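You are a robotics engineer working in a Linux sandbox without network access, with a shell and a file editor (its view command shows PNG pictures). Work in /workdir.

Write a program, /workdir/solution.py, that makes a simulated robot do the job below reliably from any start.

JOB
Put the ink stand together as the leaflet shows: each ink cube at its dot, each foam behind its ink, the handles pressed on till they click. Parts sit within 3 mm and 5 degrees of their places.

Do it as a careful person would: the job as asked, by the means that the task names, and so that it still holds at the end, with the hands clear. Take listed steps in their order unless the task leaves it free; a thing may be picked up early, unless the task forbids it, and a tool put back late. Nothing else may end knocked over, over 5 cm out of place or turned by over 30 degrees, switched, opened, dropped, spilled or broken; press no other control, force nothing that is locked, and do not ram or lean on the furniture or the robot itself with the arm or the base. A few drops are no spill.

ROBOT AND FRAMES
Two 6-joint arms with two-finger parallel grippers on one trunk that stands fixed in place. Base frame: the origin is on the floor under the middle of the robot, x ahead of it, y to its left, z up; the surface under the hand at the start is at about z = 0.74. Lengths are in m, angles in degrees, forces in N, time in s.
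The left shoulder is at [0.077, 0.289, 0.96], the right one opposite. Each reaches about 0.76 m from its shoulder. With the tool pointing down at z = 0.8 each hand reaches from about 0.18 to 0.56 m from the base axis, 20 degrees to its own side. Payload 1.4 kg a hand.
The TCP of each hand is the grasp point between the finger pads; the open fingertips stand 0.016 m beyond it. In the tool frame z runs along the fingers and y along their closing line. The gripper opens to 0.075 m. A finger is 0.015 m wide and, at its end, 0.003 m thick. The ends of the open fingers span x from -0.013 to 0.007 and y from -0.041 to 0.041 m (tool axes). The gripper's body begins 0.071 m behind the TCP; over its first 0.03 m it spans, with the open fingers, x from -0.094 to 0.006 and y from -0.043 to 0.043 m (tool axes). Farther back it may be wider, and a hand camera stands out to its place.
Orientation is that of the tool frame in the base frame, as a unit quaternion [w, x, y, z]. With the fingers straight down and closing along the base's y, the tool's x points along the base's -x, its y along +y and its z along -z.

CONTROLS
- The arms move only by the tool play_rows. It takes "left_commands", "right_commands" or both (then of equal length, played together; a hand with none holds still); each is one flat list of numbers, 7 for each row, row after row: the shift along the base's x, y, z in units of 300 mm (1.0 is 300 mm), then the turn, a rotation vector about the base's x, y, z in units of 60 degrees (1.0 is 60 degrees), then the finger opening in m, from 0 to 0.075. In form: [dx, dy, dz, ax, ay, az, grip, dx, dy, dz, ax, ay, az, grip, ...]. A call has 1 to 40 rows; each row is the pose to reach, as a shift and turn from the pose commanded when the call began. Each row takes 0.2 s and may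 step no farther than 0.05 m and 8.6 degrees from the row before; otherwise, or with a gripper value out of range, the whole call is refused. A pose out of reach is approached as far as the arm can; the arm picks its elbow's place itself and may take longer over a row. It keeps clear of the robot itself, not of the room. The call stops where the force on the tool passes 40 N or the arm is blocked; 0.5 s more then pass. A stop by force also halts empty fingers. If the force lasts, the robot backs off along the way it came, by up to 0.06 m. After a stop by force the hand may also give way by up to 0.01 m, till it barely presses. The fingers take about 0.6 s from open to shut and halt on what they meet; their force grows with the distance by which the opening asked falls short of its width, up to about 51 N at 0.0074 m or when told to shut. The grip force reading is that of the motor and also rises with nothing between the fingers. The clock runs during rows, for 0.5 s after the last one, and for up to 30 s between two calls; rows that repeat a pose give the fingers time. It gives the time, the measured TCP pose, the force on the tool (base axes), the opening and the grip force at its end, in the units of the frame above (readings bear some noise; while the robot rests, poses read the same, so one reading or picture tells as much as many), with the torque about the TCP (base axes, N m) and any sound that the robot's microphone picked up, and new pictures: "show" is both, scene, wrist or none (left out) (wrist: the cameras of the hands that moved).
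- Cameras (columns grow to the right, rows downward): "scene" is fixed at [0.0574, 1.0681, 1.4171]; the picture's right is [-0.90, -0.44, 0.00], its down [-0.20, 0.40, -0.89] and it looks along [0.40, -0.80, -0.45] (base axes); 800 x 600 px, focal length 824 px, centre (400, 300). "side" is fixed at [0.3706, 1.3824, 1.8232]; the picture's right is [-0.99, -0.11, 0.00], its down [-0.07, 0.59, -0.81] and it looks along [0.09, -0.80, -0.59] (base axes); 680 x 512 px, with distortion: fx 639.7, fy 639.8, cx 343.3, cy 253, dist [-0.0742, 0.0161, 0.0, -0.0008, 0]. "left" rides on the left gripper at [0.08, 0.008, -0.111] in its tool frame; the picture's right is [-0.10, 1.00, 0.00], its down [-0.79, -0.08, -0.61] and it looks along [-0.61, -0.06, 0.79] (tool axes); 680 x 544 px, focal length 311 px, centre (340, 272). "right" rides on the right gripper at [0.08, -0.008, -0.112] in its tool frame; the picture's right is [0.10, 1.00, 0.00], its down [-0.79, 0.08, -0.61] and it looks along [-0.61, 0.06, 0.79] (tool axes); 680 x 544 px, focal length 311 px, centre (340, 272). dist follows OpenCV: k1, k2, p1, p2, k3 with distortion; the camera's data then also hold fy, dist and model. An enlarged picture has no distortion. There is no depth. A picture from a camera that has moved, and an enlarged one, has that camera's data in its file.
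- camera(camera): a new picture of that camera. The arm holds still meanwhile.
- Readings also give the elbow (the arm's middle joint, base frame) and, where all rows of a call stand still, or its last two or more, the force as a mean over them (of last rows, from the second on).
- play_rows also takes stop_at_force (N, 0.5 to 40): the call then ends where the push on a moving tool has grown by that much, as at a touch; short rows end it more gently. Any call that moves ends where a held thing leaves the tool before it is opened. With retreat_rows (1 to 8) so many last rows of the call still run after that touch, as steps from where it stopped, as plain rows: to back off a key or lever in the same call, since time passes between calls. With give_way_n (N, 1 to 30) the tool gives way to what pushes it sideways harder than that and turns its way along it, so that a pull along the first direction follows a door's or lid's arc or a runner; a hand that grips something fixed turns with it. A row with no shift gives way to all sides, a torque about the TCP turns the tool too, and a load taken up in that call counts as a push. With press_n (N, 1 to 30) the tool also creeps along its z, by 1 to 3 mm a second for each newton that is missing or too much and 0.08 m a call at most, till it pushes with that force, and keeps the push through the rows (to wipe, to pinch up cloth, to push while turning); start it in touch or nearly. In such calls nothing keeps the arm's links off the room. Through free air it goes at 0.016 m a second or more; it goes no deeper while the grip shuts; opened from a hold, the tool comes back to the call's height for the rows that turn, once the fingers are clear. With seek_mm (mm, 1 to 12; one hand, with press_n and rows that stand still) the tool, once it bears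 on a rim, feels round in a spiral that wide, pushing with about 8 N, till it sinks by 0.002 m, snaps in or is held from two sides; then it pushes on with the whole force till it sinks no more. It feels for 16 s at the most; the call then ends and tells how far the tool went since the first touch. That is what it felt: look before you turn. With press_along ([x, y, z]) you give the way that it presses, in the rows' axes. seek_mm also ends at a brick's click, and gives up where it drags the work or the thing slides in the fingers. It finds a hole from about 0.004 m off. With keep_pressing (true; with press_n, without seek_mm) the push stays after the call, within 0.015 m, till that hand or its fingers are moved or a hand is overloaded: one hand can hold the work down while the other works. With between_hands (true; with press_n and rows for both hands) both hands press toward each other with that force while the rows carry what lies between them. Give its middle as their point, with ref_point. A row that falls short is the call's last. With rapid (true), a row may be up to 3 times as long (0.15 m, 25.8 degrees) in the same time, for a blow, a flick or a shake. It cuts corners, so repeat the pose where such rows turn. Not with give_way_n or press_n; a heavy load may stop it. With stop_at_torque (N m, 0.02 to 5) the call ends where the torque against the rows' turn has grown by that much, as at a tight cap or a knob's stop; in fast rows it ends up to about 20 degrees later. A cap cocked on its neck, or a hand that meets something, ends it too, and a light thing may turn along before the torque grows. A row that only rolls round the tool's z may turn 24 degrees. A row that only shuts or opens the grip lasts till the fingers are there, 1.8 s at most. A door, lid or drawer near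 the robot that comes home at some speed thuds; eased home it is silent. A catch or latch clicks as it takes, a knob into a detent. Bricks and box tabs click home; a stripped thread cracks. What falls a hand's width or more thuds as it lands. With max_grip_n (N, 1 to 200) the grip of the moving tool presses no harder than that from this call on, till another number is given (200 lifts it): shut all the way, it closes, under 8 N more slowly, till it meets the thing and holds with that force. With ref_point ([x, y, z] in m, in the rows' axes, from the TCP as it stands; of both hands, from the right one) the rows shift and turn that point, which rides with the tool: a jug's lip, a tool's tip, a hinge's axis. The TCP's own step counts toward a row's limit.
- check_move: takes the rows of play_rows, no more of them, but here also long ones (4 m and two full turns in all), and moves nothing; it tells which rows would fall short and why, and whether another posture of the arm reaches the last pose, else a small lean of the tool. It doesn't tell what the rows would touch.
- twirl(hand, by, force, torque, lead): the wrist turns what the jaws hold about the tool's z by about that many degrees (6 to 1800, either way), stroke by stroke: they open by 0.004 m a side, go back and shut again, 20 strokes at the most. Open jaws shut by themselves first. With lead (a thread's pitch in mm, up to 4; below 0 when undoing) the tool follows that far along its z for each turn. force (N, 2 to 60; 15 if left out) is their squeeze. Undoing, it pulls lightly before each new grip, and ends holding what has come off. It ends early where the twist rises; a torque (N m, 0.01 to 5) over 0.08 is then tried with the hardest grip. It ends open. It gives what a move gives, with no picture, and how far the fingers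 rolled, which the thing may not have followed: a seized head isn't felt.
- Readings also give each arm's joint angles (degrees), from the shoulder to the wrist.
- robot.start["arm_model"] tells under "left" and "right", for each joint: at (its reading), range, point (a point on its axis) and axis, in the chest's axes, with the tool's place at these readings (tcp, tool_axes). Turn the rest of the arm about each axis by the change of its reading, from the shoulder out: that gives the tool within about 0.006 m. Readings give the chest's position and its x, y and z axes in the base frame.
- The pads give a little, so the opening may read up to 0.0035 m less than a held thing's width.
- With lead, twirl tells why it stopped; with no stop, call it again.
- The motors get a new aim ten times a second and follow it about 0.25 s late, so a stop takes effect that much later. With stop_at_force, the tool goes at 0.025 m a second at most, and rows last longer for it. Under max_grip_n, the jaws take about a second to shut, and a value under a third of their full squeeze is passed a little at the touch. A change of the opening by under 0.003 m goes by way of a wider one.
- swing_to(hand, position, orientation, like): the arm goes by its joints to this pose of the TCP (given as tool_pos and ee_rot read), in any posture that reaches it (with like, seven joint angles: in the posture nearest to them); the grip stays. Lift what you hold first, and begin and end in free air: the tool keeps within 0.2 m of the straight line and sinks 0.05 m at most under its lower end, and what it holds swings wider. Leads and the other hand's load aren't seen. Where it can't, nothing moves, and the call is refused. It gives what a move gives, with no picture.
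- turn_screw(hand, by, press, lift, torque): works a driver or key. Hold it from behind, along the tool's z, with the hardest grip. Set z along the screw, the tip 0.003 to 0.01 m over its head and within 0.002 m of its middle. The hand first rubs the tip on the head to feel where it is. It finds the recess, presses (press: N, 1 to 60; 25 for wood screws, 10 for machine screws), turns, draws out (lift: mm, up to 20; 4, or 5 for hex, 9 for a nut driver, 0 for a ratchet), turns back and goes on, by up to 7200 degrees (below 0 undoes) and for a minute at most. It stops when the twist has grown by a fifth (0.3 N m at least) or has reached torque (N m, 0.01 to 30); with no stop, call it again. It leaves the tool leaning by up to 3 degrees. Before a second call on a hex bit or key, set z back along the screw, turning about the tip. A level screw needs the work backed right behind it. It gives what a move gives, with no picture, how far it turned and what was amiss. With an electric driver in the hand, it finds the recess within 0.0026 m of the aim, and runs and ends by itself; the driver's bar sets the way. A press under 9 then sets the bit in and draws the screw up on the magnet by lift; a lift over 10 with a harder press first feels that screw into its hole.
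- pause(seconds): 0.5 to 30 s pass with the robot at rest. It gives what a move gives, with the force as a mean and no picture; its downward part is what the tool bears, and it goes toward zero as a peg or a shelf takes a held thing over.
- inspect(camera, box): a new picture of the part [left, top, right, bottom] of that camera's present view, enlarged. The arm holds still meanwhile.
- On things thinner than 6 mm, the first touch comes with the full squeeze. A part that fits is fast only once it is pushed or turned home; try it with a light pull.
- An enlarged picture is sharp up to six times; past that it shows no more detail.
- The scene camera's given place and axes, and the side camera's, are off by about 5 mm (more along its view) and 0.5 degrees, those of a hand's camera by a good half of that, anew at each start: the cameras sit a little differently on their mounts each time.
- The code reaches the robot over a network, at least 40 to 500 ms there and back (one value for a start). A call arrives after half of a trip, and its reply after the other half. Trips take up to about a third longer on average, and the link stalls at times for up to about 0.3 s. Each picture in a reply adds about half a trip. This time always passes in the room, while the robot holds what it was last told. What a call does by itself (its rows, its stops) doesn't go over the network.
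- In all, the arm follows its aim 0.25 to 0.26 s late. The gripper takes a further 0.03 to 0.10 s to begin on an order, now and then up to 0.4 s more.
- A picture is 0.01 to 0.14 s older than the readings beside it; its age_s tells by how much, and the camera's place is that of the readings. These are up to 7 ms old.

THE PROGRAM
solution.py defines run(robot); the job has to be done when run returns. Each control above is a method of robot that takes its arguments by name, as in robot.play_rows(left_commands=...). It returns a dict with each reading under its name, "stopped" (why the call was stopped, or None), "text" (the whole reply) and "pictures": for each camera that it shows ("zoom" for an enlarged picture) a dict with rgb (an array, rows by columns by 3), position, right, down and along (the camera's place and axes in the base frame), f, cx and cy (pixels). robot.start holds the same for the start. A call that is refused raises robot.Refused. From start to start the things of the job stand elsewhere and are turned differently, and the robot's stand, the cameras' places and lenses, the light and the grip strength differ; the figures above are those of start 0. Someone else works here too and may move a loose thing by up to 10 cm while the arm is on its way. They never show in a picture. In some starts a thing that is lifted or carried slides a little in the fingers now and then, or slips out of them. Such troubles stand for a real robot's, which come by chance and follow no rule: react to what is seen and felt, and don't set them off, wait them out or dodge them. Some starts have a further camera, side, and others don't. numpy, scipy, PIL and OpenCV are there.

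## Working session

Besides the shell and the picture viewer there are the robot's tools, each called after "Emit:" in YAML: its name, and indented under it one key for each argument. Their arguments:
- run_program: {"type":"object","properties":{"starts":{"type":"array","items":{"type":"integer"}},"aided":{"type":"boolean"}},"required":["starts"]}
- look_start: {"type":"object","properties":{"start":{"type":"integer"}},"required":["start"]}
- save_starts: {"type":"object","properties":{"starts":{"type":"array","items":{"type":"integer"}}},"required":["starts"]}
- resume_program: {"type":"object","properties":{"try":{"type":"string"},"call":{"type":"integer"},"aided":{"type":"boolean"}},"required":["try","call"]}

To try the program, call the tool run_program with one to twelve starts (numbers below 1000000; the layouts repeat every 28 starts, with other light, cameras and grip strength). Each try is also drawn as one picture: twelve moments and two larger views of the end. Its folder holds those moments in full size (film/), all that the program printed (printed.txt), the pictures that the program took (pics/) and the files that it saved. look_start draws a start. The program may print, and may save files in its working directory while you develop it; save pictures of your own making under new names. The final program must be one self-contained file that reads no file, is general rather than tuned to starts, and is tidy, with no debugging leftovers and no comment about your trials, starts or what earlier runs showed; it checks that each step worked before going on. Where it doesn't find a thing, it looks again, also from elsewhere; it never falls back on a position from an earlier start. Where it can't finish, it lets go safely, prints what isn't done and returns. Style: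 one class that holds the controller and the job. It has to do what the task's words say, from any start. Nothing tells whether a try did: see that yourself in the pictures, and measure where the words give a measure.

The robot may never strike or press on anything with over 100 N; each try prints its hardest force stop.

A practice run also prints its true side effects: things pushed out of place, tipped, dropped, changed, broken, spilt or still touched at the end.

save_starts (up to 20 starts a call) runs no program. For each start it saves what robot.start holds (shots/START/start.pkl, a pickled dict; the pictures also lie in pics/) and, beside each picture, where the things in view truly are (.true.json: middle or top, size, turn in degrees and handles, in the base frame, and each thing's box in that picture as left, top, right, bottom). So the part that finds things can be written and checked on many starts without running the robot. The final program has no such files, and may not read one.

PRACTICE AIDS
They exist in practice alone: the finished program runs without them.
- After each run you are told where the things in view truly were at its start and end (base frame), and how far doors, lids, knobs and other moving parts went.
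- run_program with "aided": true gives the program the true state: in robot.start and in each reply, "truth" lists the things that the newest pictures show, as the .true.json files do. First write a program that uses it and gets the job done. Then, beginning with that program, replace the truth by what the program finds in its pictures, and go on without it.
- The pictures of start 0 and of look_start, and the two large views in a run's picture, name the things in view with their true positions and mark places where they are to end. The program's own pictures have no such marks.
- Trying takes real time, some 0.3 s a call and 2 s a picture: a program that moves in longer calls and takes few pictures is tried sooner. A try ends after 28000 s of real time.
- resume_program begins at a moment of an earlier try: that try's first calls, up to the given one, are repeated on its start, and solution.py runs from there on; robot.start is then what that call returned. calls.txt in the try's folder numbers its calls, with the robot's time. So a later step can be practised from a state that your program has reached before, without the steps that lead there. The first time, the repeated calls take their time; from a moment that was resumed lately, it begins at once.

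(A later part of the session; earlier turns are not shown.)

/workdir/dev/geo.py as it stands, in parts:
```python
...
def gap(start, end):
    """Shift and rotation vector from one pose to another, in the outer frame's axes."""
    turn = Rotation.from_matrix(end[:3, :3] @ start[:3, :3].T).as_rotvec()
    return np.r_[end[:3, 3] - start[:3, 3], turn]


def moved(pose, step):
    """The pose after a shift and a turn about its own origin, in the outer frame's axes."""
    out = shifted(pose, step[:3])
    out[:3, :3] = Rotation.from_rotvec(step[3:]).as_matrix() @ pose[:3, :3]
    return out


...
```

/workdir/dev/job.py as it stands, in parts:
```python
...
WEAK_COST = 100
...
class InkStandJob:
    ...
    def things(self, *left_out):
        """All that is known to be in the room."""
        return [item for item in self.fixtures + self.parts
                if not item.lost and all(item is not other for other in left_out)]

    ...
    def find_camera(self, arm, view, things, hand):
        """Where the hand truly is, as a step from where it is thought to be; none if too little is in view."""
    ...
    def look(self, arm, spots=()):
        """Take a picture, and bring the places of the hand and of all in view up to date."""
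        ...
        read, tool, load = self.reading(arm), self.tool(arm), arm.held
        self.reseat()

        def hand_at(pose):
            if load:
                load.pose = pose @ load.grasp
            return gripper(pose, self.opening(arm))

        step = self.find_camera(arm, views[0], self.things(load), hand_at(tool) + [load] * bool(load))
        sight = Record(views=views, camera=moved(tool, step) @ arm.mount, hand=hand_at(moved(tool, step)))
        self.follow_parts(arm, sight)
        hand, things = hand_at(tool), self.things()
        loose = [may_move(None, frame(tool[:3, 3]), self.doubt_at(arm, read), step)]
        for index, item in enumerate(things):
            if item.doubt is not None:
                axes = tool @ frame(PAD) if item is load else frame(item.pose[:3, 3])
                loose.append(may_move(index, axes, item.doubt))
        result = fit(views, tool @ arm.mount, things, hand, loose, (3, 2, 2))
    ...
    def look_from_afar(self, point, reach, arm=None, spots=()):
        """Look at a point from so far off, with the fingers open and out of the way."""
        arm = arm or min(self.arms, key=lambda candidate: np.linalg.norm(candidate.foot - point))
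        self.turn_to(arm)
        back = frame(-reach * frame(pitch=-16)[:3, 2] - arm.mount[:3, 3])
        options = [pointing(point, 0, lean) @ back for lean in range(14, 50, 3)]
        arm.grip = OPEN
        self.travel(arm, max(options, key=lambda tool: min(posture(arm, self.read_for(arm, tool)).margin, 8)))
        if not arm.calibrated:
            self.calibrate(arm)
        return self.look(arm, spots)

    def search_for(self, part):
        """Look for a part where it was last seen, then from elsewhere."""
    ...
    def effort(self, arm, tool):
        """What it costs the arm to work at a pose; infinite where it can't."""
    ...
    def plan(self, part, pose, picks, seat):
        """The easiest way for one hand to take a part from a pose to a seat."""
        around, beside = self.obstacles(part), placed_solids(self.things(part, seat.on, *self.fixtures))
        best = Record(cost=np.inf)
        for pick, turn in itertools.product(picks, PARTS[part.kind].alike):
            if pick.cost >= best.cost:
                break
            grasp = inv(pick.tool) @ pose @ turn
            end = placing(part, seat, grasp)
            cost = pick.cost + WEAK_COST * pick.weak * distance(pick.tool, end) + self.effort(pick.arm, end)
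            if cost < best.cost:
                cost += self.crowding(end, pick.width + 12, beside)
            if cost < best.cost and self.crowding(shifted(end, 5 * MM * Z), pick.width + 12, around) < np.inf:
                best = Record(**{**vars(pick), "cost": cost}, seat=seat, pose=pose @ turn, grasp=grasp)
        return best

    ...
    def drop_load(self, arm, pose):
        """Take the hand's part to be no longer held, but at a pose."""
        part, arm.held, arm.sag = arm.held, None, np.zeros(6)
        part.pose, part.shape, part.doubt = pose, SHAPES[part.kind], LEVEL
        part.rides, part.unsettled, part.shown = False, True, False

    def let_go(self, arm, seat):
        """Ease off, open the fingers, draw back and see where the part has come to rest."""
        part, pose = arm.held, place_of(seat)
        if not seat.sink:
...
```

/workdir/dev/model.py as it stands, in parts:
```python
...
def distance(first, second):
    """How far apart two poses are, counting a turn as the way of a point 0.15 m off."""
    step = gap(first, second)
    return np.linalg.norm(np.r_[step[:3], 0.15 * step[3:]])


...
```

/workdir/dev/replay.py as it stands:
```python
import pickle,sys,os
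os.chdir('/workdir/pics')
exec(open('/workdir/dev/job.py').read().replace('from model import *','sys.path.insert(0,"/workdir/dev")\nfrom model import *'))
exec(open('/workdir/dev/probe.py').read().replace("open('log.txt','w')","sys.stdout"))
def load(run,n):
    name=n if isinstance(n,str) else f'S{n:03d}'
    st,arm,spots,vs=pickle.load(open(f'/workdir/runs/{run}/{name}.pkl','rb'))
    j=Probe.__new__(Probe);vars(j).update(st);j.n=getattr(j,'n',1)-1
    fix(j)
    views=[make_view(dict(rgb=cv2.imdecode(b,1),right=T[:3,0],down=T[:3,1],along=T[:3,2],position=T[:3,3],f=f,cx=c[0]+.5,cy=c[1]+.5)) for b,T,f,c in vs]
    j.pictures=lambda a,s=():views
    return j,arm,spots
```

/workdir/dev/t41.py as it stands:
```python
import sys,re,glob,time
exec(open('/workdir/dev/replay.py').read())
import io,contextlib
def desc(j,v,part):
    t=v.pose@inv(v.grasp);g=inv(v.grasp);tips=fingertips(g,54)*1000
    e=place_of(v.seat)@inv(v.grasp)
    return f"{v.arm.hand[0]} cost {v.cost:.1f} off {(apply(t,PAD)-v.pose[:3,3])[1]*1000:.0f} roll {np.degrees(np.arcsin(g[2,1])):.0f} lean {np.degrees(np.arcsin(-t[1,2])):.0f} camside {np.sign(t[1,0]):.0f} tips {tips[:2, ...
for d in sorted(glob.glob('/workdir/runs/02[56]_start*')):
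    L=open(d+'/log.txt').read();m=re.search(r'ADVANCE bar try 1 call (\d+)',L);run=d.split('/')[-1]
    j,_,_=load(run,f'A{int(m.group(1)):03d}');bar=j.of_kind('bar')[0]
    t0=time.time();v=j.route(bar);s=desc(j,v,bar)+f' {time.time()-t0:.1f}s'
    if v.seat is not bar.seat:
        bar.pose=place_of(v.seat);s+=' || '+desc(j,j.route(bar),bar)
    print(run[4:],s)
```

Emit:
run_program:
  starts: [112,113,114,115,116,117,118,119,121,122]
  aided: true

```text
start 112: the program ran to its end; ended at 260 s after 171 calls; force stops 0; side effects: none; picture: runs/028_start112/film.png
truly, at the start (base frame, m): beech upright middle [0.49, 0.245, 0.785], turned -90.0 degrees; beech upright middle [0.49, 0.325, 0.785], turned -90.0 degrees; well bar middle [0.605, 0.277, 0.765], turned -90.0 degrees; mint green ink cube middle [0.47, -0.198, 0.76], turned -90.0 degrees; mint green blending foam middle [0.535, -0.266, 0.756], turned -90.0 degrees; teal ink cube middle [0.47, -0.266, 0.76], turned -90.0 degrees; teal blending foam middle [0.535, -0.13, 0.756], turned -90.0 degrees; blue ink cube middle [0.488, -0.122, 0.76], turned -89.0 degrees; blue blending foam middle [0.535, -0.198, 0.756], turned -90.0 degrees; beech handle middle [0.6, -0.13, 0.78], turned -90.0 degrees; beech handle middle [0.6, -0.198, 0.78], turned -90.0 degrees; beech handle middle [0.603, -0.253, 0.78], turned 138.0 degrees; ink stand base middle [0.492, 0.045, 0.76], turned -90.0 degrees; ink project board middle [0.565, 0.045, 0.751], turned -90.0 degrees
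truly, at the end (base frame, m): beech upright middle [0.526, -0.057, 0.793], turned -90.0 degrees; beech upright middle [0.527, 0.147, 0.793], turned -90.0 degrees; well bar middle [0.526, 0.045, 0.822], turned -90.0 degrees; mint green ink cube middle [0.47, -0.198, 0.76], turned -90.0 degrees; mint green blending foam middle [0.535, -0.266, 0.756], turned -90.0 degrees; teal ink cube middle [0.47, -0.266, 0.76], turned -90.0 degrees; teal blending foam middle [0.535, -0.13, 0.756], turned -90.0 degrees; blue ink cube middle [0.488, -0.122, 0.76], turned -89.0 degrees; blue blending foam middle [0.535, -0.198, 0.756], turned -90.0 degrees; beech handle middle [0.6, -0.13, 0.78], turned -90.0 degrees; beech handle middle [0.6, -0.198, 0.78], turned -90.0 degrees; beech handle middle [0.603, -0.253, 0.78], turned 138.0 degrees; teal tea towel middle [0.506, 0.557, 0.749], its own corners [[0.404, 0.679, 0.741], [0.416, 0.435, 0.741], [0.596, 0.433, 0.742], [0.606, 0.678, 0.741]], 53% lying open; ink stand base middle [0.492, 0.045, 0.76], turned -90.0 degrees
again dropped on purpose
again the left camera doesn't show the stand
The ink stand is together.

start 113: the program ran to its end; ended at 245 s after 162 calls; force stops 0; side effects: none; picture: runs/028_start113/film.png
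truly, at the start (base frame, m): beech upright middle [0.49, 0.245, 0.785], turned -90.0 degrees; beech upright middle [0.49, 0.325, 0.785], turned -90.0 degrees; well bar middle [0.605, 0.277, 0.765], turned -90.0 degrees; mint green ink cube middle [0.47, -0.198, 0.76], turned -90.0 degrees; mint green blending foam middle [0.535, -0.266, 0.756], turned -90.0 degrees; teal ink cube middle [0.476, -0.257, 0.76], turned -17.0 degrees; teal blending foam middle [0.535, -0.13, 0.756], turned -90.0 degrees; blue ink cube middle [0.47, -0.13, 0.76], turned -90.0 degrees; blue blending foam middle [0.535, -0.198, 0.756], turned -90.0 degrees; beech handle middle [0.6, -0.13, 0.78], turned -90.0 degrees; beech handle middle [0.589, -0.183, 0.78], turned -127.0 degrees; beech handle middle [0.6, -0.266, 0.78], turned -90.0 degrees; ink stand base middle [0.492, 0.045, 0.76], turned -90.0 degrees; ink project board middle [0.565, 0.045, 0.751], turned -90.0 degrees
truly, at the end (base frame, m): beech upright middle [0.527, -0.057, 0.794], turned -90.0 degrees; beech upright middle [0.528, 0.147, 0.793], turned -90.0 degrees; well bar middle [0.527, 0.045, 0.822], turned 90.0 degrees; mint green ink cube middle [0.47, -0.198, 0.76], turned -90.0 degrees; mint green blending foam middle [0.535, -0.266, 0.756], turned -90.0 degrees; teal ink cube middle [0.476, -0.257, 0.76], turned -17.0 degrees; teal blending foam middle [0.535, -0.13, 0.756], turned -90.0 degrees; blue ink cube middle [0.47, -0.13, 0.76], turned -90.0 degrees; blue blending foam middle [0.535, -0.198, 0.756], turned -90.0 degrees; beech handle middle [0.6, -0.13, 0.78], turned -90.0 degrees; beech handle middle [0.589, -0.183, 0.78], turned -127.0 degrees; beech handle middle [0.6, -0.266, 0.78], turned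 -90.0 degrees; teal tea towel middle [0.507, 0.557, 0.749], its own corners [[0.405, 0.679, 0.741], [0.416, 0.435, 0.741], [0.596, 0.432, 0.742], [0.607, 0.677, 0.741]], 53% lying open; ink stand base middle [0.492, 0.045, 0.76], turned -90.0 degrees
again dropped on purpose
The ink stand is together.

start 114: the program ran to its end; ended at 222 s after 152 calls; force stops 0; side effects: none; picture: runs/028_start114/film.png
truly, at the start (base frame, m): beech upright middle [0.49, 0.245, 0.785], turned -90.0 degrees; beech upright middle [0.49, 0.325, 0.785], turned -90.0 degrees; well bar middle [0.605, 0.277, 0.765], turned -90.0 degrees; mint green ink cube middle [0.47, -0.198, 0.76], turned -90.0 degrees; mint green blending foam middle [0.535, -0.266, 0.756], turned -90.0 degrees; teal ink cube middle [0.47, -0.266, 0.76], turned -90.0 degrees; teal blending foam middle [0.535, -0.13, 0.756], turned -90.0 degrees; blue ink cube middle [0.47, -0.13, 0.76], turned -90.0 degrees; blue blending foam middle [0.535, -0.198, 0.756], turned -90.0 degrees; beech handle middle [0.611, -0.145, 0.78], turned 79.0 degrees; beech handle middle [0.6, -0.198, 0.78], turned -90.0 degrees; beech handle middle [0.592, -0.251, 0.78], turned -1.0 degrees; ink stand base middle [0.492, 0.045, 0.76], turned -90.0 degrees; ink project board middle [0.565, 0.045, 0.751], turned -90.0 degrees
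truly, at the end (base frame, m): beech upright middle [0.526, -0.057, 0.793], turned -90.0 degrees; beech upright middle [0.527, 0.147, 0.793], turned -90.0 degrees; well bar middle [0.526, 0.045, 0.822], turned 90.0 degrees; mint green ink cube middle [0.47, -0.198, 0.76], turned -90.0 degrees; mint green blending foam middle [0.535, -0.266, 0.756], turned -90.0 degrees; teal ink cube middle [0.47, -0.266, 0.76], turned -90.0 degrees; teal blending foam middle [0.535, -0.13, 0.756], turned -90.0 degrees; blue ink cube middle [0.47, -0.13, 0.76], turned -90.0 degrees; blue blending foam middle [0.535, -0.198, 0.756], turned -90.0 degrees; beech handle middle [0.611, -0.145, 0.78], turned 79.0 degrees; beech handle middle [0.6, -0.198, 0.78], turned -90.0 degrees; beech handle middle [0.592, -0.251, 0.78], turned -1.0 degrees; teal tea towel middle [0.507, 0.557, 0.749], its own corners [[0.405, 0.679, 0.741], [0.416, 0.435, 0.741], [0.596, 0.432, 0.742], [0.607, 0.677, 0.741]], 53% lying open; ink stand base middle [0.492, 0.045, 0.76], turned -90.0 degrees
again dropped on purpose
The ink stand is together.

start 115: the program ran to its end; ended at 349 s after 188 calls; force stops 0; side effects: none; picture: runs/028_start115/film.png
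truly, at the start (base frame, m): beech upright middle [0.49, 0.245, 0.785], turned -90.0 degrees; beech upright middle [0.49, 0.325, 0.785], turned -90.0 degrees; well bar middle [0.605, 0.277, 0.765], turned -90.0 degrees; mint green ink cube middle [0.47, -0.198, 0.76], turned -90.0 degrees; mint green blending foam middle [0.535, -0.266, 0.756], turned -90.0 degrees; teal ink cube middle [0.483, -0.267, 0.76], turned 167.0 degrees; teal blending foam middle [0.535, -0.13, 0.756], turned -90.0 degrees; blue ink cube middle [0.47, -0.13, 0.76], turned -90.0 degrees; blue blending foam middle [0.535, -0.198, 0.756], turned -90.0 degrees; beech handle middle [0.59, -0.116, 0.78], turned 134.0 degrees; beech handle middle [0.6, -0.198, 0.78], turned -90.0 degrees; beech handle middle [0.6, -0.266, 0.78], turned -90.0 degrees; ink stand base middle [0.492, 0.045, 0.76], turned -90.0 degrees; ink project board middle [0.565, 0.045, 0.751], turned -90.0 degrees
truly, at the end (base frame, m): beech upright middle [0.526, -0.057, 0.793], turned -90.0 degrees; beech upright middle [0.528, 0.147, 0.793], turned -90.0 degrees; well bar middle [0.527, 0.045, 0.822], turned 90.0 degrees; mint green ink cube middle [0.47, -0.198, 0.76], turned -90.0 degrees; mint green blending foam middle [0.535, -0.266, 0.756], turned -90.0 degrees; teal ink cube middle [0.483, -0.267, 0.76], turned 167.0 degrees; teal blending foam middle [0.535, -0.13, 0.756], turned -90.0 degrees; blue ink cube middle [0.47, -0.13, 0.76], turned -90.0 degrees; blue blending foam middle [0.535, -0.198, 0.756], turned -90.0 degrees; beech handle middle [0.59, -0.116, 0.78], turned 134.0 degrees; beech handle middle [0.6, -0.198, 0.78], turned -90.0 degrees; beech handle middle [0.6, -0.266, 0.78], turned -90.0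 degrees; teal tea towel middle [0.507, 0.557, 0.749], its own corners [[0.405, 0.679, 0.741], [0.416, 0.435, 0.741], [0.596, 0.432, 0.742], [0.607, 0.677, 0.741]], 53% lying open; ink stand base middle [0.492, 0.045, 0.76], turned -90.0 degrees; ink project board middle [0.565, 0.045, 0.751], turned -90.0 degrees
again dropped on purpose
The ink stand is together.

start 116: the program ran to its end; ended at 240 s after 156 calls; force stops 0; side effects: none; picture: runs/028_start116/film.png
truly, at the start (base frame, m): beech upright middle [0.49, 0.245, 0.785], turned -90.0 degrees; beech upright middle [0.49, 0.325, 0.785], turned -90.0 degrees; well bar middle [0.605, 0.277, 0.765], turned -90.0 degrees; mint green ink cube middle [0.482, -0.193, 0.76], turned -118.0 degrees; mint green blending foam middle [0.535, -0.266, 0.756], turned -90.0 degrees; teal ink cube middle [0.47, -0.266, 0.76], turned -90.0 degrees; teal blending foam middle [0.553, -0.148, 0.756], turned 5.0 degrees; blue ink cube middle [0.47, -0.13, 0.76], turned -90.0 degrees; blue blending foam middle [0.535, -0.198, 0.756], turned -90.0 degrees; beech handle middle [0.6, -0.13, 0.78], turned -90.0 degrees; beech handle middle [0.593, -0.209, 0.78], turned -36.0 degrees; beech handle middle [0.6, -0.266, 0.78], turned -90.0 degrees; ink stand base middle [0.492, 0.045, 0.76], turned -90.0 degrees; ink project board middle [0.565, 0.045, 0.751], turned -90.0 degrees
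truly, at the end (base frame, m): beech upright middle [0.526, -0.057, 0.793], turned -90.0 degrees; beech upright middle [0.528, 0.147, 0.793], turned -91.0 degrees; well bar middle [0.527, 0.045, 0.822], turned -91.0 degrees; mint green ink cube middle [0.482, -0.193, 0.76], turned -118.0 degrees; mint green blending foam middle [0.535, -0.266, 0.756], turned -90.0 degrees; teal ink cube middle [0.47, -0.266, 0.76], turned -90.0 degrees; teal blending foam middle [0.553, -0.148, 0.756], turned 5.0 degrees; blue ink cube middle [0.47, -0.13, 0.76], turned -90.0 degrees; blue blending foam middle [0.535, -0.198, 0.756], turned -90.0 degrees; beech handle middle [0.6, -0.13, 0.78], turned -90.0 degrees; beech handle middle [0.593, -0.209, 0.78], turned -36.0 degrees; beech handle middle [0.6, -0.266, 0.78], turned -90.0 degrees; teal tea towel middle [0.507, 0.557, 0.749], its own corners [[0.405, 0.679, 0.741], [0.416, 0.435, 0.741], [0.596, 0.432, 0.742], [0.607, 0.677, 0.741]], 53% lying open; ink stand base middle [0.492, 0.045, 0.76], turned -90.0 degrees
again dropped on purpose
The ink stand is together.

start 117: the program ran to its end; ended at 238 s after 153 calls; force stops 0; side effects: none; picture: runs/028_start117/film.png
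truly, at the start (base frame, m): beech upright middle [0.49, 0.295, 0.785], turned -90.0 degrees; beech upright middle [0.49, 0.375, 0.785], turned -90.0 degrees; well bar middle [0.605, 0.327, 0.765], turned -90.0 degrees; mint green ink cube middle [0.483, -0.161, 0.76], turned -72.0 degrees; mint green blending foam middle [0.535, -0.216, 0.756], turned -90.0 degrees; teal ink cube middle [0.47, -0.216, 0.76], turned -90.0 degrees; teal blending foam middle [0.535, -0.08, 0.756], turned -90.0 degrees; blue ink cube middle [0.47, -0.08, 0.76], turned -90.0 degrees; blue blending foam middle [0.535, -0.148, 0.756], turned -90.0 degrees; beech handle middle [0.6, -0.08, 0.78], turned -90.0 degrees; beech handle middle [0.6, -0.148, 0.78], turned -90.0 degrees; beech handle middle [0.6, -0.216, 0.78], turned -90.0 degrees; ink stand base middle [0.492, 0.095, 0.76], turned -90.0 degrees; ink project board middle [0.565, 0.095, 0.751], turned -90.0 degrees
truly, at the end (base frame, m): beech upright middle [0.528, -0.007, 0.793], turned -90.0 degrees; beech upright middle [0.527, 0.197, 0.793], turned -90.0 degrees; well bar middle [0.528, 0.094, 0.822], turned -90.0 degrees; mint green ink cube middle [0.483, -0.161, 0.76], turned -72.0 degrees; mint green blending foam middle [0.535, -0.216, 0.756], turned -90.0 degrees; teal ink cube middle [0.47, -0.216, 0.76], turned -90.0 degrees; teal blending foam middle [0.535, -0.08, 0.756], turned -90.0 degrees; blue ink cube middle [0.47, -0.08, 0.76], turned -90.0 degrees; blue blending foam middle [0.535, -0.148, 0.756], turned -90.0 degrees; beech handle middle [0.6, -0.08, 0.78], turned -90.0 degrees; beech handle middle [0.6, -0.148, 0.78], turned -90.0 degrees; beech handle middle [0.6, -0.216, 0.78], turned -90.0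 degrees; ink stand base middle [0.492, 0.095, 0.76], turned -90.0 degrees; teal tea towel middle [0.507, 0.607, 0.749], its own corners [[0.405, 0.729, 0.741], [0.416, 0.485, 0.741], [0.596, 0.482, 0.742], [0.607, 0.727, 0.741]], 53% lying open; ink project board middle [0.565, 0.095, 0.751], turned -90.0 degrees
again dropped on purpose
The ink stand is together.

start 118: the program ran to its end; ended at 344 s after 195 calls; force stops 0; side effects: none; picture: runs/028_start118/film.png
truly, at the start (base frame, m): beech upright middle [0.49, 0.245, 0.785], turned -90.0 degrees; beech upright middle [0.49, 0.325, 0.785], turned -90.0 degrees; well bar middle [0.605, 0.277, 0.765], turned -90.0 degrees; mint green ink cube middle [0.47, -0.198, 0.76], turned -90.0 degrees; mint green blending foam middle [0.55, -0.273, 0.756], turned -163.0 degrees; teal ink cube middle [0.47, -0.266, 0.76], turned -90.0 degrees; teal blending foam middle [0.535, -0.13, 0.756], turned -90.0 degrees; blue ink cube middle [0.47, -0.13, 0.76], turned -90.0 degrees; blue blending foam middle [0.535, -0.198, 0.756], turned -90.0 degrees; beech handle middle [0.6, -0.13, 0.78], turned -90.0 degrees; beech handle middle [0.6, -0.181, 0.78], turned -27.0 degrees; beech handle middle [0.6, -0.266, 0.78], turned -90.0 degrees; ink stand base middle [0.492, 0.045, 0.76], turned -90.0 degrees; ink project board middle [0.565, 0.045, 0.751], turned -90.0 degrees
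truly, at the end (base frame, m): beech upright middle [0.527, -0.057, 0.793], turned -90.0 degrees; beech upright middle [0.527, 0.147, 0.793], turned -90.0 degrees; well bar middle [0.528, 0.045, 0.822], turned -90.0 degrees; mint green ink cube middle [0.47, -0.198, 0.76], turned -90.0 degrees; mint green blending foam middle [0.55, -0.273, 0.756], turned -163.0 degrees; teal ink cube middle [0.47, -0.266, 0.76], turned -90.0 degrees; teal blending foam middle [0.535, -0.13, 0.756], turned -90.0 degrees; blue ink cube middle [0.47, -0.13, 0.76], turned -90.0 degrees; blue blending foam middle [0.535, -0.198, 0.756], turned -90.0 degrees; beech handle middle [0.6, -0.13, 0.78], turned -90.0 degrees; beech handle middle [0.6, -0.181, 0.78], turned -27.0 degrees; beech handle middle [0.6, -0.266, 0.78], turned -90.0 degrees; teal tea towel middle [0.507, 0.557, 0.749], its own corners [[0.405, 0.679, 0.741], [0.416, 0.435, 0.741], [0.596, 0.432, 0.742], [0.607, 0.677, 0.741]], 53% lying open; ink stand base middle [0.492, 0.045, 0.76], turned -90.0 degrees
again dropped on purpose
The ink stand is together.

start 119: the program ran to its end; ended at 338 s after 187 calls; force stops 0; side effects: none; picture: runs/028_start119/film.png
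truly, at the start (base frame, m): beech upright middle [0.49, 0.245, 0.785], turned -90.0 degrees; beech upright middle [0.49, 0.325, 0.785], turned -90.0 degrees; well bar middle [0.605, 0.277, 0.765], turned -90.0 degrees; mint green ink cube middle [0.483, -0.19, 0.76], turned -62.0 degrees; mint green blending foam middle [0.535, -0.266, 0.756], turned -90.0 degrees; teal ink cube middle [0.47, -0.266, 0.76], turned -90.0 degrees; teal blending foam middle [0.535, -0.13, 0.756], turned -90.0 degrees; blue ink cube middle [0.47, -0.13, 0.76], turned -90.0 degrees; blue blending foam middle [0.535, -0.198, 0.756], turned -90.0 degrees; beech handle middle [0.6, -0.13, 0.78], turned -90.0 degrees; beech handle middle [0.6, -0.198, 0.78], turned -90.0 degrees; beech handle middle [0.6, -0.266, 0.78], turned -90.0 degrees; ink stand base middle [0.492, 0.045, 0.76], turned -90.0 degrees; ink project board middle [0.565, 0.045, 0.751], turned -90.0 degrees
truly, at the end (base frame, m): beech upright middle [0.528, -0.057, 0.793], turned -90.0 degrees; beech upright middle [0.527, 0.146, 0.793], turned -90.0 degrees; well bar middle [0.528, 0.045, 0.822], turned 90.0 degrees; mint green ink cube middle [0.483, -0.19, 0.76], turned -62.0 degrees; mint green blending foam middle [0.535, -0.266, 0.756], turned -90.0 degrees; teal ink cube middle [0.47, -0.266, 0.76], turned -90.0 degrees; teal blending foam middle [0.535, -0.13, 0.756], turned -90.0 degrees; blue ink cube middle [0.47, -0.13, 0.76], turned -90.0 degrees; blue blending foam middle [0.535, -0.198, 0.756], turned -90.0 degrees; beech handle middle [0.6, -0.13, 0.78], turned -90.0 degrees; beech handle middle [0.6, -0.198, 0.78], turned -90.0 degrees; beech handle middle [0.6, -0.266, 0.78], turned -90.0 degrees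; teal tea towel middle [0.507, 0.557, 0.749], its own corners [[0.405, 0.679, 0.741], [0.416, 0.435, 0.741], [0.596, 0.432, 0.742], [0.607, 0.677, 0.741]], 53% lying open; ink stand base middle [0.492, 0.045, 0.76], turned -90.0 degrees
again dropped on purpose
The ink stand is together.

start 121: the program ran to its end; ended at 214 s after 153 calls; force stops 0; side effects: none; picture: runs/028_start121/film.png
truly, at the start (base frame, m): beech upright middle [0.49, 0.245, 0.785], turned -90.0 degrees; beech upright middle [0.49, 0.325, 0.785], turned -90.0 degrees; well bar middle [0.605, 0.277, 0.765], turned -90.0 degrees; mint green ink cube middle [0.47, -0.198, 0.76], turned -90.0 degrees; mint green blending foam middle [0.535, -0.266, 0.756], turned -90.0 degrees; teal ink cube middle [0.454, -0.283, 0.76], turned 175.0 degrees; teal blending foam middle [0.535, -0.13, 0.756], turned -90.0 degrees; blue ink cube middle [0.47, -0.13, 0.76], turned -90.0 degrees; blue blending foam middle [0.535, -0.198, 0.756], turned -90.0 degrees; beech handle middle [0.6, -0.13, 0.78], turned -90.0 degrees; beech handle middle [0.6, -0.198, 0.78], turned -90.0 degrees; beech handle middle [0.6, -0.266, 0.78], turned -90.0 degrees; ink stand base middle [0.492, 0.045, 0.76], turned -90.0 degrees; ink project board middle [0.565, 0.045, 0.751], turned -90.0 degrees
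truly, at the end (base frame, m): beech upright middle [0.528, -0.057, 0.793], turned -90.0 degrees; beech upright middle [0.528, 0.147, 0.793], turned -90.0 degrees; well bar middle [0.528, 0.044, 0.822], turned -90.0 degrees; mint green ink cube middle [0.47, -0.198, 0.76], turned -90.0 degrees; mint green blending foam middle [0.535, -0.266, 0.756], turned -90.0 degrees; teal ink cube middle [0.454, -0.283, 0.76], turned 175.0 degrees; teal blending foam middle [0.535, -0.13, 0.756], turned -90.0 degrees; blue ink cube middle [0.47, -0.13, 0.76], turned -90.0 degrees; blue blending foam middle [0.535, -0.198, 0.756], turned -90.0 degrees; beech handle middle [0.6, -0.13, 0.78], turned -90.0 degrees; beech handle middle [0.6, -0.198, 0.78], turned -90.0 degrees; beech handle middle [0.6, -0.266, 0.78], turned -90.0 degrees; teal tea towel middle [0.507, 0.557, 0.749], its own corners [[0.405, 0.679, 0.741], [0.416, 0.435, 0.741], [0.596, 0.432, 0.742], [0.607, 0.677, 0.741]], 53% lying open; ink stand base middle [0.492, 0.045, 0.76], turned -90.0 degrees
again dropped on purpose
The ink stand is together.

start 122: the program ran to its end; ended at 255 s after 163 calls; force stops 0; side effects: none; picture: runs/028_start122/film.png
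truly, at the start (base frame, m): beech upright middle [0.49, 0.295, 0.785], turned -90.0 degrees; beech upright middle [0.49, 0.375, 0.785], turned -90.0 degrees; well bar middle [0.605, 0.327, 0.765], turned -90.0 degrees; mint green ink cube middle [0.47, -0.148, 0.76], turned -90.0 degrees; mint green blending foam middle [0.523, -0.231, 0.756], turned -47.0 degrees; teal ink cube middle [0.47, -0.216, 0.76], turned -90.0 degrees; teal blending foam middle [0.535, -0.08, 0.756], turned -90.0 degrees; blue ink cube middle [0.47, -0.08, 0.76], turned -90.0 degrees; blue blending foam middle [0.537, -0.13, 0.756], turned -173.0 degrees; beech handle middle [0.6, -0.08, 0.78], turned -90.0 degrees; beech handle middle [0.6, -0.148, 0.78], turned -90.0 degrees; beech handle middle [0.6, -0.216, 0.78], turned -90.0 degrees; ink stand base middle [0.492, 0.095, 0.76], turned -90.0 degrees; ink project board middle [0.565, 0.095, 0.751], turned -90.0 degrees
truly, at the end (base frame, m): beech upright middle [0.527, -0.008, 0.793], turned -90.0 degrees; beech upright middle [0.527, 0.197, 0.793], turned -90.0 degrees; well bar middle [0.526, 0.094, 0.822], turned 90.0 degrees; mint green ink cube middle [0.47, -0.148, 0.76], turned -90.0 degrees; mint green blending foam middle [0.523, -0.231, 0.756], turned -47.0 degrees; teal ink cube middle [0.47, -0.216, 0.76], turned -90.0 degrees; teal blending foam middle [0.535, -0.08, 0.756], turned -90.0 degrees; blue ink cube middle [0.47, -0.08, 0.76], turned -90.0 degrees; blue blending foam middle [0.537, -0.13, 0.756], turned -173.0 degrees; beech handle middle [0.6, -0.08, 0.78], turned -90.0 degrees; beech handle middle [0.6, -0.148, 0.78], turned -90.0 degrees; beech handle middle [0.6, -0.216, 0.78], turned -90.0 degrees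; ink stand base middle [0.492, 0.095, 0.76], turned -90.0 degrees; teal tea towel middle [0.507, 0.607, 0.749], its own corners [[0.405, 0.729, 0.741], [0.416, 0.485, 0.741], [0.596, 0.482, 0.742], [0.607, 0.727, 0.741]], 53% lying open; ink project board middle [0.565, 0.095, 0.751], turned -90.0 degrees
again dropped on purpose
The ink stand is together.
```

```bash
cd /workdir/runs; for d in 028_start*; do echo "== $d"; grep "PLAN bar\|DROP\| search\|TROUBLE\|slid" $d/log.txt | awk '/PLAN bar/{p=1} p' | grep -v "on purpose" | cut -c1-200; grep "truth bar" $d/log.txt | tail -1; done
```

```text
== 028_start112
PLAN bar left cost 18.60 yaw 89 lean 0 -> yaw 89 lean -0 w 54 STAGE (607.3 257.8 759.0 | -1.1 0.0 0.0)
 * DROP bar row 2 of 10 (573.0 302.7 781.0 | -0.8 -0.6 0.4)
 * search bar found looks 21-21 cpu=10  (600.2 301.5 759.0 | 179.2 -0.0 -0.0) [{'centre': [0.597, 0.321, 0.765], 'yaw': -90.0, 'tilt': 0}]
PLAN bar left cost 15.74 yaw 89 lean 5 -> yaw 89 lean 5 w 54 STAGE (600.3 301.5 759.0 | -0.8 0.0 0.0)
 * TROUBLE the left camera doesn't show the stand
 * TROUBLE the left camera doesn't show the stand
 * search bar found looks 28-29 cpu=2  (487.2 300.0 763.0 | -1.2 0.0 0.0) [{'centre': [0.484, 0.317, 0.769], 'yaw': -90.0, 'tilt': 0}]
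PLAN bar left cost 1.46 yaw 89 lean -5 -> yaw 89 lean -5 w 54  (487.1 300.0 763.0 | -1.1 0.0 0.0)
 * slid [0.1 -1.1 0.6 | 0.2 -0.1 -0.0] True 
     truth bar est-true [ 0.3 -0.5 -0. ] tilt 0 0.0
== 028_start113
PLAN bar left cost 19.71 yaw 89 lean 0 -> yaw 89 lean -0 w 54 STAGE (598.6 280.9 759.0 | -0.6 -0.0 0.0)
PLAN bar left cost 1.84 yaw 89 lean -5 -> yaw 89 lean -5 w 54  (483.2 324.1 763.0 | -0.5 0.0 0.0)
 * DROP bar row 6 of 21 (497.1 292.1 871.5 | -1.0 0.0 0.5)
 * search bar found looks 28-28 cpu=11  (492.0 320.5 763.0 | 2.7 0.0 -0.0) [{'centre': [0.498, 0.315, 0.769], 'yaw': -87.0, 'tilt': 0}]
PLAN bar left cost 2.01 yaw -87 lean -10 -> yaw 89 lean -10 w 54  (492.0 320.5 763.0 | -177.3 -0.0 -0.0)
 * slid [0.5 0.3 1.4 | -0.1 -1.0 -0.0] True 
     truth bar est-true [0.2 0.2 0. ] tilt 0 0.0
== 028_start114
PLAN bar left cost 20.33 yaw 89 lean 0 -> yaw 89 lean -0 w 54 STAGE (620.5 244.5 759.0 | -0.6 0.0 0.0)
PLAN bar left cost 1.66 yaw 89 lean -10 -> yaw 89 lean -10 w 54  (505.7 288.5 763.0 | -0.8 0.0 0.0)
 * DROP bar row 4 of 21 (506.9 287.1 866.5 | -0.7 1.9 0.2)
 * search bar found looks 25-25 cpu=12  (504.5 293.3 763.0 | 174.4 -0.0 -0.0) [{'centre': [0.488, 0.325, 0.769], 'yaw': -95.0, 'tilt': 0}]
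PLAN bar left cost 1.82 yaw -96 lean -5 -> yaw 89 lean -5 w 54  (504.5 293.3 763.0 | 174.4 -0.0 -0.0)
 * slid [-0.8 -0.0 0.6 | -0.1 -0.0 -0.4] True 
     truth bar est-true [-0.1  0.4  0. ] tilt 0 0.0
== 028_start115
PLAN bar left cost 19.69 yaw 89 lean 0 -> yaw 89 lean -0 w 54 STAGE (624.5 251.3 759.0 | -0.5 0.0 0.0)
PLAN bar left cost 1.27 yaw 90 lean -5 -> yaw 89 lean -5 w 54  (508.9 294.8 763.0 | -0.4 -0.0 -0.0)
 * DROP bar row 12 of 21 (553.0 107.0 863.5 | -0.3 -0.6 0.5)
 * search bar found looks 28-28 cpu=35 ASKEW (599.3 148.9 764.6 | 26.2 15.7 4.2) [{'centre': [0.582, 0.174, 0.771], 'yaw': -64.0, 'tilt': 17}]
PLAN bar left cost 25.52 yaw -64 lean 25 -> yaw -90 lean 29 w 54 STAGE (599.2 148.9 764.7 | 26.2 15.7 4.2)
PLAN bar left cost 1.46 yaw -90 lean -5 -> yaw 89 lean -5 w 54  (508.8 295.0 763.0 | 179.9 -0.0 -0.0)
 * slid [-1.1 -0.2 1.7 | -0.5 0.1 -0.5] True 
     truth bar est-true [-0.2 -0.2 -0. ] tilt 0 0.0
== 028_start116
PLAN bar left cost 19.98 yaw 90 lean 0 -> yaw 90 lean -0 w 54 STAGE (621.7 274.2 759.0 | -0.5 0.0 0.0)
 * DROP bar row 3 of 10 (559.2 315.2 781.4 | -0.2 0.3 0.1)
 * search bar found looks 21-21 cpu=9  (606.8 315.2 759.0 | 179.6 -0.0 -0.0) [{'centre': [0.59, 0.318, 0.765], 'yaw': -90.0, 'tilt': 0}]
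PLAN bar left cost 14.46 yaw -90 lean 0 -> yaw -90 lean 0 w 54 STAGE (606.8 315.0 759.0 | -0.5 0.0 0.0)
PLAN bar left cost 1.40 yaw 90 lean -5 -> yaw 90 lean -5 w 54  (510.2 314.6 763.0 | -0.4 -0.0 -0.0)
 * slid [-0.5 -0.3 0.6 | 0.0 0.2 -0.3] True 
     truth bar est-true [ 0.2  0.5 -0. ] tilt 0 0.0
== 028_start117
PLAN bar left cost 21.30 yaw -90 lean 5 -> yaw -90 lean 5 w 54 STAGE (617.6 316.0 759.0 | -0.1 0.0 0.0)
PLAN bar left cost 1.14 yaw 90 lean 0 -> yaw 90 lean -0 w 54  (500.5 357.9 763.0 | 0.1 0.0 0.0)
 * DROP bar row 3 of 19 (501.0 356.5 844.3 | -0.2 1.1 -0.2)
 * search bar found looks 25-25 cpu=11  (498.2 356.7 763.0 | -0.3 0.0 -0.0) [{'centre': [0.485, 0.367, 0.769], 'yaw': -90.0, 'tilt': 0}]
PLAN bar left cost 1.42 yaw 90 lean 0 -> yaw 90 lean -0 w 54  (498.2 356.7 763.0 | -0.3 0.0 0.0)
 * slid [-0.2 -1.7 1.0 | -0.1 -0.1 -0.1] True 
     truth bar est-true [-1.2  0.1 -0. ] tilt 0 0.0
== 028_start118
PLAN bar left cost 17.00 yaw 90 lean 0 -> yaw 90 lean -0 w 54 STAGE (611.6 267.5 759.0 | -0.2 0.0 0.0)
PLAN bar left cost 1.55 yaw 90 lean -5 -> yaw 90 lean -5 w 54  (495.5 309.2 763.0 | -0.4 0.0 0.0)
 * DROP bar row 8 of 22 (525.6 237.5 870.6 | -0.8 -0.3 0.6)
 * search bar found looks 29-29 cpu=34 ASKEW (514.0 274.5 765.5 | 179.5 -0.4 2.6) [{'centre': [0.507, 0.284, 0.772], 'yaw': -90.0, 'tilt': 3}]
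PLAN bar left cost 1.61 yaw 89 lean 0 -> yaw -90 lean 3 w 54 STAGE (514.0 274.5 765.5 | 179.5 -0.3 2.6)
PLAN bar left cost 1.77 yaw -90 lean 0 -> yaw 90 lean 0 w 54  (495.9 309.8 763.0 | -180.0 0.0 -0.0)
 * slid [-0.8 -0.3 1.1 | -0.1 0.1 -0.1] True 
     truth bar est-true [-0.5 -0.3 -0. ] tilt 0 0.0
== 028_start119
PLAN bar left cost 16.87 yaw 90 lean 0 -> yaw 90 lean -0 w 54 STAGE (609.1 253.6 759.0 | -0.2 0.0 0.0)
PLAN bar left cost 2.11 yaw 90 lean -10 -> yaw 90 lean -10 w 54  (493.7 295.6 763.0 | -0.2 0.0 0.0)
 * DROP bar row 9 of 22 (528.5 196.3 867.3 | -0.2 -0.4 0.4)
 * search bar found looks 28-28 cpu=33 ASKEW (515.5 249.7 766.0 | -0.1 0.3 -2.6) [{'centre': [0.511, 0.273, 0.772], 'yaw': -90.0, 'tilt': 3}]
PLAN bar left cost 0.71 yaw 90 lean 0 -> yaw -90 lean 3 w 54 STAGE (515.5 249.7 766.0 | 179.8 -0.3 2.7)
PLAN bar left cost 2.20 yaw 90 lean -5 -> yaw 90 lean -5 w 54  (495.2 295.1 763.0 | 0.2 -0.0 0.0)
 * slid [0.7 -0.0 1.1 | 0.5 -0.3 0.0] True 
     truth bar est-true [-0.4  0.  -0. ] tilt 0 0.0
== 028_start121
PLAN bar left cost 19.75 yaw 90 lean 0 -> yaw 90 lean -0 w 54 STAGE (606.6 272.2 759.0 | -0.3 0.0 0.0)
PLAN bar left cost 1.65 yaw 90 lean -5 -> yaw 90 lean -5 w 54  (490.2 314.7 763.0 | -0.1 0.0 -0.0)
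 * DROP bar row 5 of 19 (505.3 282.3 853.1 | -0.3 -0.5 0.2)
 * search bar found looks 25-25 cpu=11  (490.1 312.0 763.0 | 0.0 0.0 -0.0) [{'centre': [0.488, 0.316, 0.769], 'yaw': -90.0, 'tilt': 0}]
PLAN bar left cost 1.99 yaw 90 lean 0 -> yaw 90 lean -0 w 54  (490.0 312.0 763.0 | -0.0 0.0 0.0)
 * slid [0.5 -2.3 0.9 | -0.1 -0.0 0.0] True 
     truth bar est-true [ 0.1  0.3 -0. ] tilt 0 0.0
== 028_start122
PLAN bar left cost 20.29 yaw 89 lean 5 -> yaw 89 lean 5 w 54 STAGE (622.8 313.3 759.0 | -0.7 -0.0 -0.0)
PLAN bar left cost 1.14 yaw 89 lean 0 -> yaw 89 lean -0 w 54  (507.3 357.1 763.0 | -0.7 0.0 0.0)
 * DROP bar row 15 of 21 (515.7 338.2 867.5 | -1.1 0.4 -0.0)
 * search bar found looks 28-28 cpu=10  (507.2 367.4 763.0 | -1.8 0.0 -0.0) [{'centre': [0.489, 0.38, 0.769], 'yaw': -91.0, 'tilt': 0}]
PLAN bar left cost 1.15 yaw -92 lean 0 -> yaw 89 lean -0 w 54  (507.1 367.4 763.0 | 178.2 -0.0 0.0)
 * slid [-1.1 -1.1 1.0 | 0.0 0.3 -0.0] True 
     truth bar est-true [ 0.5  0.4 -0. ] tilt 0 0.0
```

```bash
cd /workdir/runs; awk '/ADVANCE bar try 2/{p=1} p' 028_start112/log.txt | grep -v "play#\|truth" | cut -c1-200 | head -30; echo; for d in 028_start*; do echo -n "$d: "; awk '/PLAN bar/{p=1} p' $d/log.txt | grep -o "^look.*" | grep -o "sto[0-9.]*/[0-9]*" | tr '\n' ' ' | sed 's/sto//g'; echo; done
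```

```text
ADVANCE bar try 2 call 92 look 20
look21 #95 l cpu=0.3 surprise [-0.7 0.9 -0.0 | -0.1 -0.1 0.2] boa0.89/61 bas0.79/46 sto0.54/280 upr0.78/80 bar0.84/191!LOST
spot bar n=21  
      (600.2 301.5 759.0 | 179.2 -0.0 -0.0) 193 (array([80., 58., 40.], dtype=float32), 26)
 * search bar found looks 21-21 cpu=10  (600.2 301.5 759.0 | 179.2 -0.0 -0.0) [{'centre': [0.597, 0.321, 0.765], 'yaw': -90.0, 'tilt': 0}]
look22 #97 l cpu=0.4 surprise [0.1 -0.2 0.2 | 0.0 -0.0 -0.0] boa1.00/46 bas0.79/46 sto0.88/113 upr0.80/80 bar0.88/393
PLAN bar left cost 15.74 yaw 89 lean 5 -> yaw 89 lean 5 w 54 STAGE (600.3 301.5 759.0 | -0.8 0.0 0.0)
look23 #100 l cpu=0.3 surprise [0.3 -1.1 0.1 | -0.1 -0.1 -0.0] boa1.00/31 sto0.89/200 bar0.79/293
look24 #103 l cpu=0.2 surprise [-0.0 0.0 0.3 | 0.0 -0.0 -0.0] boa1.00/22 sto0.93/165 bar0.80/148
   down x3 [3.7 0.3 2.1]
look25 #111 l cpu=0.2 surprise [-0.1 0.7 -0.6 | 0.0 0.2 0.1] boa1.00/25 sto0.90/172 bar0.82/201
     held bar [0.0 0.4 -0.3 | -0.2 0.0 0.2] (595.2 302.1 777.9 | -1.0 1.0 -0.0) look25
look26 #116 l cpu=0.3 surprise [0.2 -0.0 -0.1 | -0.1 0.1 0.1] boa1.00/26 sto0.75/106 bar0.70/249
     held bar [-0.0 -0.0 0.2 | 0.3 0.1 -0.0] (493.3 299.2 779.8 | -1.0 -0.2 -0.2) look26
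   down x1 [-0.6  0.9 -5.5]
 * TROUBLE the left camera doesn't show the stand
 * end bar NOT PLACED [-34.1 274.2 -53.0 | 0.0 -0.0 -0.0] 0.70 cpu=21
ADVANCE bar try 3 call 127 look 27
 * TROUBLE the left camera doesn't show the stand
look29 #133 l cpu=1.1 surprise [-0.2 0.8 0.3 | -0.0 -0.0 0.1] boa1.00/60 bas0.87/90 sto0.81/164 upr0.80/67 bar0.81/353
     moved bar [-3.8 -1.7 0.0 | 0.0 0.0 -0.1] (487.2 300.0 763.0 | -1.2 0.0 0.0) look29
 * search bar found looks 28-29 cpu=2  (487.2 300.0 763.0 | -1.2 0.0 0.0) [{'centre': [0.484, 0.317, 0.769], 'yaw': -90.0, 'tilt': 0}]
look30 #135 l cpu=0.4 surprise [-0.0 -0.1 -0.1 | 0.0 -0.0 0.0] boa1.00/53 bas0.88/90 sto0.80/118 upr0.78/67 bar0.83/284
PLAN bar left cost 1.46 yaw 89 lean -5 -> yaw 89 lean -5 w 54  (487.1 300.0 763.0 | -1.1 0.0 0.0)
look31 #138 l cpu=0.3 surprise [0.1 -0.4 -0.0 | 0.0 -0.0 -0.1] boa1.00/27 sto0.81/115 bar0.80/239
look32 #141 l cpu=0.2 surprise [0.3 -0.3 -0.1 | 0.1 -0.1 -0.1] boa1.00/21 sto0.71/96 bar0.82/131
   down x1 [-0.7 -0.2 -2.6]
look33 #147 l cpu=0.6 surprise [0.1 1.3 -0.5 | 0.0 -0.0 0.1] boa1.00/26 sto0.74/111 bar0.79/175
     held bar [0.7 0.4 0.2 | -0.3 -0.2 0.3] (484.5 299.2 782.6 | -1.5 1.0 0.0) look33
look34 #151 l cpu=0.4 surprise [0.5 0.9 0.1 | 0.0 -0.1 0.1] boa1.00/21 bas1.00/131 bar0.74/184

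028_start112: 0.83/175 0.88/140 0.88/152 0.54/280 0.88/113 0.89/200 0.93/165 0.90/172 0.75/106 0.81/164 0.80/118 0.81/115 0.71/96 0.74/111 0.86/62 
028_start113: 0.83/171 0.85/134 0.88/149 0.81/123 0.85/158 0.82/135 0.72/108 0.71/101 0.57/479 0.90/127 0.76/119 0.73/81 0.61/85 
028_start114: 0.78/167 0.80/140 0.84/152 0.77/124 0.72/184 0.83/138 0.62/104 0.74/92 0.56/374 0.78/108 0.73/167 0.65/119 0.63/137 0.88/58 
028_start115: 0.89/169 0.87/134 0.92/157 0.75/146 0.76/182 0.81/133 0.72/107 0.67/96 0.68/247 0.93/165 0.92/77 0.90/59 0.81/100 0.60/144 0.79/207 0.73/165 0.74/116 0.71/118 0.76/51 
028_start116: 0.82/177 0.81/149 0.90/159 0.63/360 0.95/135 0.89/198 0.94/170 0.92/195 0.79/140 0.82/196 0.76/129 0.70/104 0.73/106 0.80/58 
028_start117: 0.87/176 0.89/161 0.93/158 0.73/145 0.80/220 0.83/131 0.67/108 0.76/99 0.49/371 0.85/131 0.91/160 0.80/110 0.83/94 0.77/9 0.90/10 0.78/67 
028_start118: 0.84/177 0.87/141 0.93/152 0.71/147 0.73/197 0.81/131 0.70/106 0.75/98 0.61/393 0.84/158 0.88/143 0.80/114 0.73/101 0.65/79 0.86/124 0.76/189 0.67/128 0.68/131 0.91/55 
028_start119: 0.85/174 0.87/141 0.89/144 0.69/129 0.71/188 0.76/139 0.66/105 0.64/105 0.60/376 0.84/184 0.72/149 0.71/97 0.75/150 0.70/112 0.83/201 0.73/124 0.62/108 0.54/102 0.91/79 
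028_start121: 0.76/171 0.82/142 0.89/158 0.69/136 0.70/176 0.79/134 0.65/106 0.70/104 0.46/509 0.74/140 0.71/133 0.59/111 0.66/105 0.76/86 
028_start122: 0.84/180 0.82/150 0.85/159 0.79/135 0.82/170 0.85/133 0.79/106 0.75/86 0.55/475 0.83/132 0.82/193 0.79/134 0.80/137 0.89/62 
```

```bash
cd /workdir/dev; python3 - <<'E'
def sub(f,a,b):
    s=open(f).read(); assert s.count(a)==1,(f,a,s.count(a)); open(f,'w').write(s.replace(a,b))
sub('job.py','''        step = self.find_camera(arm, views[0], self.things(load), hand_at(tool) + [load] * bool(load))
''','''        # A loose bar fills so much of a picture that it would mislead if it had moved.
        unsure = [part for part in self.things() if part is load or part.kind == "bar" and not part.placed]
        step = self.find_camera(arm, views[0], self.things(*unsure), hand_at(tool) + unsure)
''')
sub('job.py','''            self.look(arm, spots)
            part.lost = not part.shown
''','''            part.shown = False
            with suppress(Trouble):
                self.look(arm, spots)
            part.lost = not part.shown
''')
sub('job.py','''            cost = pick.cost + WEAK_COST * pick.weak * distance(pick.tool, end) + self.effort(pick.arm, end)
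''','''            twist = np.linalg.norm(gap(pick.tool, end)[3:]) / np.pi
            cost = pick.cost + WEAK_COST * pick.weak * distance(pick.tool, end) + 3 * twist ** 4
            cost += self.effort(pick.arm, end)
''')
E
cat > t43.py <<'E'
import sys,re,glob,time
exec(open('/workdir/dev/replay.py').read())
for run,n in [('028_start112',27),('028_start112',28),('028_start112',23),('028_start112',32),('028_start121',24),('028_start119',33)]:
    try:
        j,arm,spots=load(run,n-1);j.look(arm,spots)
    except Trouble as t: print(run,n,t)
E
grep -n "S{s.n" probe.py; python3 t43.py 2>&1 | cut -c1-200; python3 t41.py | cut -c1-220 | head -6
```

```text
38:        pickle.dump((s.snapshot(),arm,spots,[(cv2.imencode('.png',x.rgb,[16,1])[1],x.told,x.f,x.centre) for x in v]),open(f'S{s.n:03d}.pkl','wb'))
look26 #116 l cpu=0.2 surprise [0.2 -0.0 -0.1 | -0.1 0.1 0.1] boa1.00/26 sto0.75/106 bar0.70/249
     held bar [-0.0 -0.0 0.2 | 0.3 0.1 -0.0] (493.3 299.2 779.8 | -1.0 -0.2 -0.2) look26
     truth bar est-true [ 0.3  0.1 -0.2] tilt 0 0.2
look27 #124 l cpu=0.4 surprise [0.1 0.3 0.4 | -0.0 -0.1 -0.1] boa1.00/35 sto0.83/160 bar0.71/343
     moved bar [-3.7 -1.6 -0.0 | -0.0 0.0 -0.0] (487.3 300.1 763.0 | -1.1 0.0 -0.0) look27
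     truth bar est-true [ 0.3 -0.1 -0. ] tilt 0 0.0
look22 #97 l cpu=0.3 surprise [0.1 -0.2 0.2 | 0.0 -0.0 -0.0] boa1.00/46 bas0.79/46 sto0.88/113 upr0.80/80 bar0.88/393
     truth bar est-true [ 0.7 -0.7  0. ] tilt 0 0.0
look31 #138 l cpu=0.2 surprise [0.1 -0.4 -0.0 | 0.0 -0.0 -0.1] boa1.00/27 sto0.81/115 bar0.80/239
     truth bar est-true [ 0.3 -0.2  0. ] tilt 0 0.0
look23 #103 l cpu=0.2 surprise [-0.2 0.1 -0.2 | 0.0 0.0 -0.1] boa1.00/23 sto0.65/106 bar0.73/135
     truth bar est-true [0.1 0.6 0. ] tilt 0 0.0
look32 #138 l cpu=0.2 surprise [0.2 -0.7 -0.4 | 0.0 0.0 -0.0] boa1.00/25 sto0.75/150 bar0.81/197
     held bar [0.2 0.2 0.1 | -0.8 -0.3 -0.1] (512.7 249.9 787.9 | -179.9 -1.5 2.6) look32
     truth bar est-true [ 0.5  0.2 -0.1] tilt 3 3.0
start27 l cost 17.5 off -20 roll -6 lean 5 camside -1 tips [-1. -7.] m 8/30 -> [ -2. 273.  -8.] 7.3s || l cost 2.1 off 40 roll 0 lean 10 camside -1 tips [-8. -8.] m 41/7 -> SEAT
start38 l cost 20.2 off -20 roll 9 lean 5 camside 1 tips [-6.  2.] m 10/25 -> [ -2. 273.  -8.] 5.4s || l cost 1.1 off 40 roll 0 lean -0 camside -1 tips [-8. -8.] m 35/13 -> SEAT
start39 l cost 19.7 off -20 roll 9 lean 0 camside 1 tips [-7.  1.] m 18/27 -> [ -2. 273.  -8.] 7.1s || l cost 1.1 off 40 roll 0 lean -0 camside -1 tips [-8. -8.] m 41/12 -> SEAT
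start40 l cost 4.7 off 20 roll 3 lean 10 camside 1 tips [-5. -2.] m 6/14 -> SEAT 3.4s
start41 l cost 17.3 off 40 roll -6 lean 5 camside -1 tips [-1. -7.] m 11/29 -> [ -2. 273.  -8.] 10.2s || l cost 4.7 off 60 roll 0 lean 15 camside -1 tips [-8. -8.] m 36/2 -> SEAT
start42 l cost 20.6 off -20 roll -9 lean 5 camside -1 tips [ 1. -7.] m 8/28 -> [ -2. 273.  -8.] 6.6s || l cost 2.6 off 60 roll 0 lean 10 camside -1 tips [-8. -8.] m 36/7 -> SEAT
```

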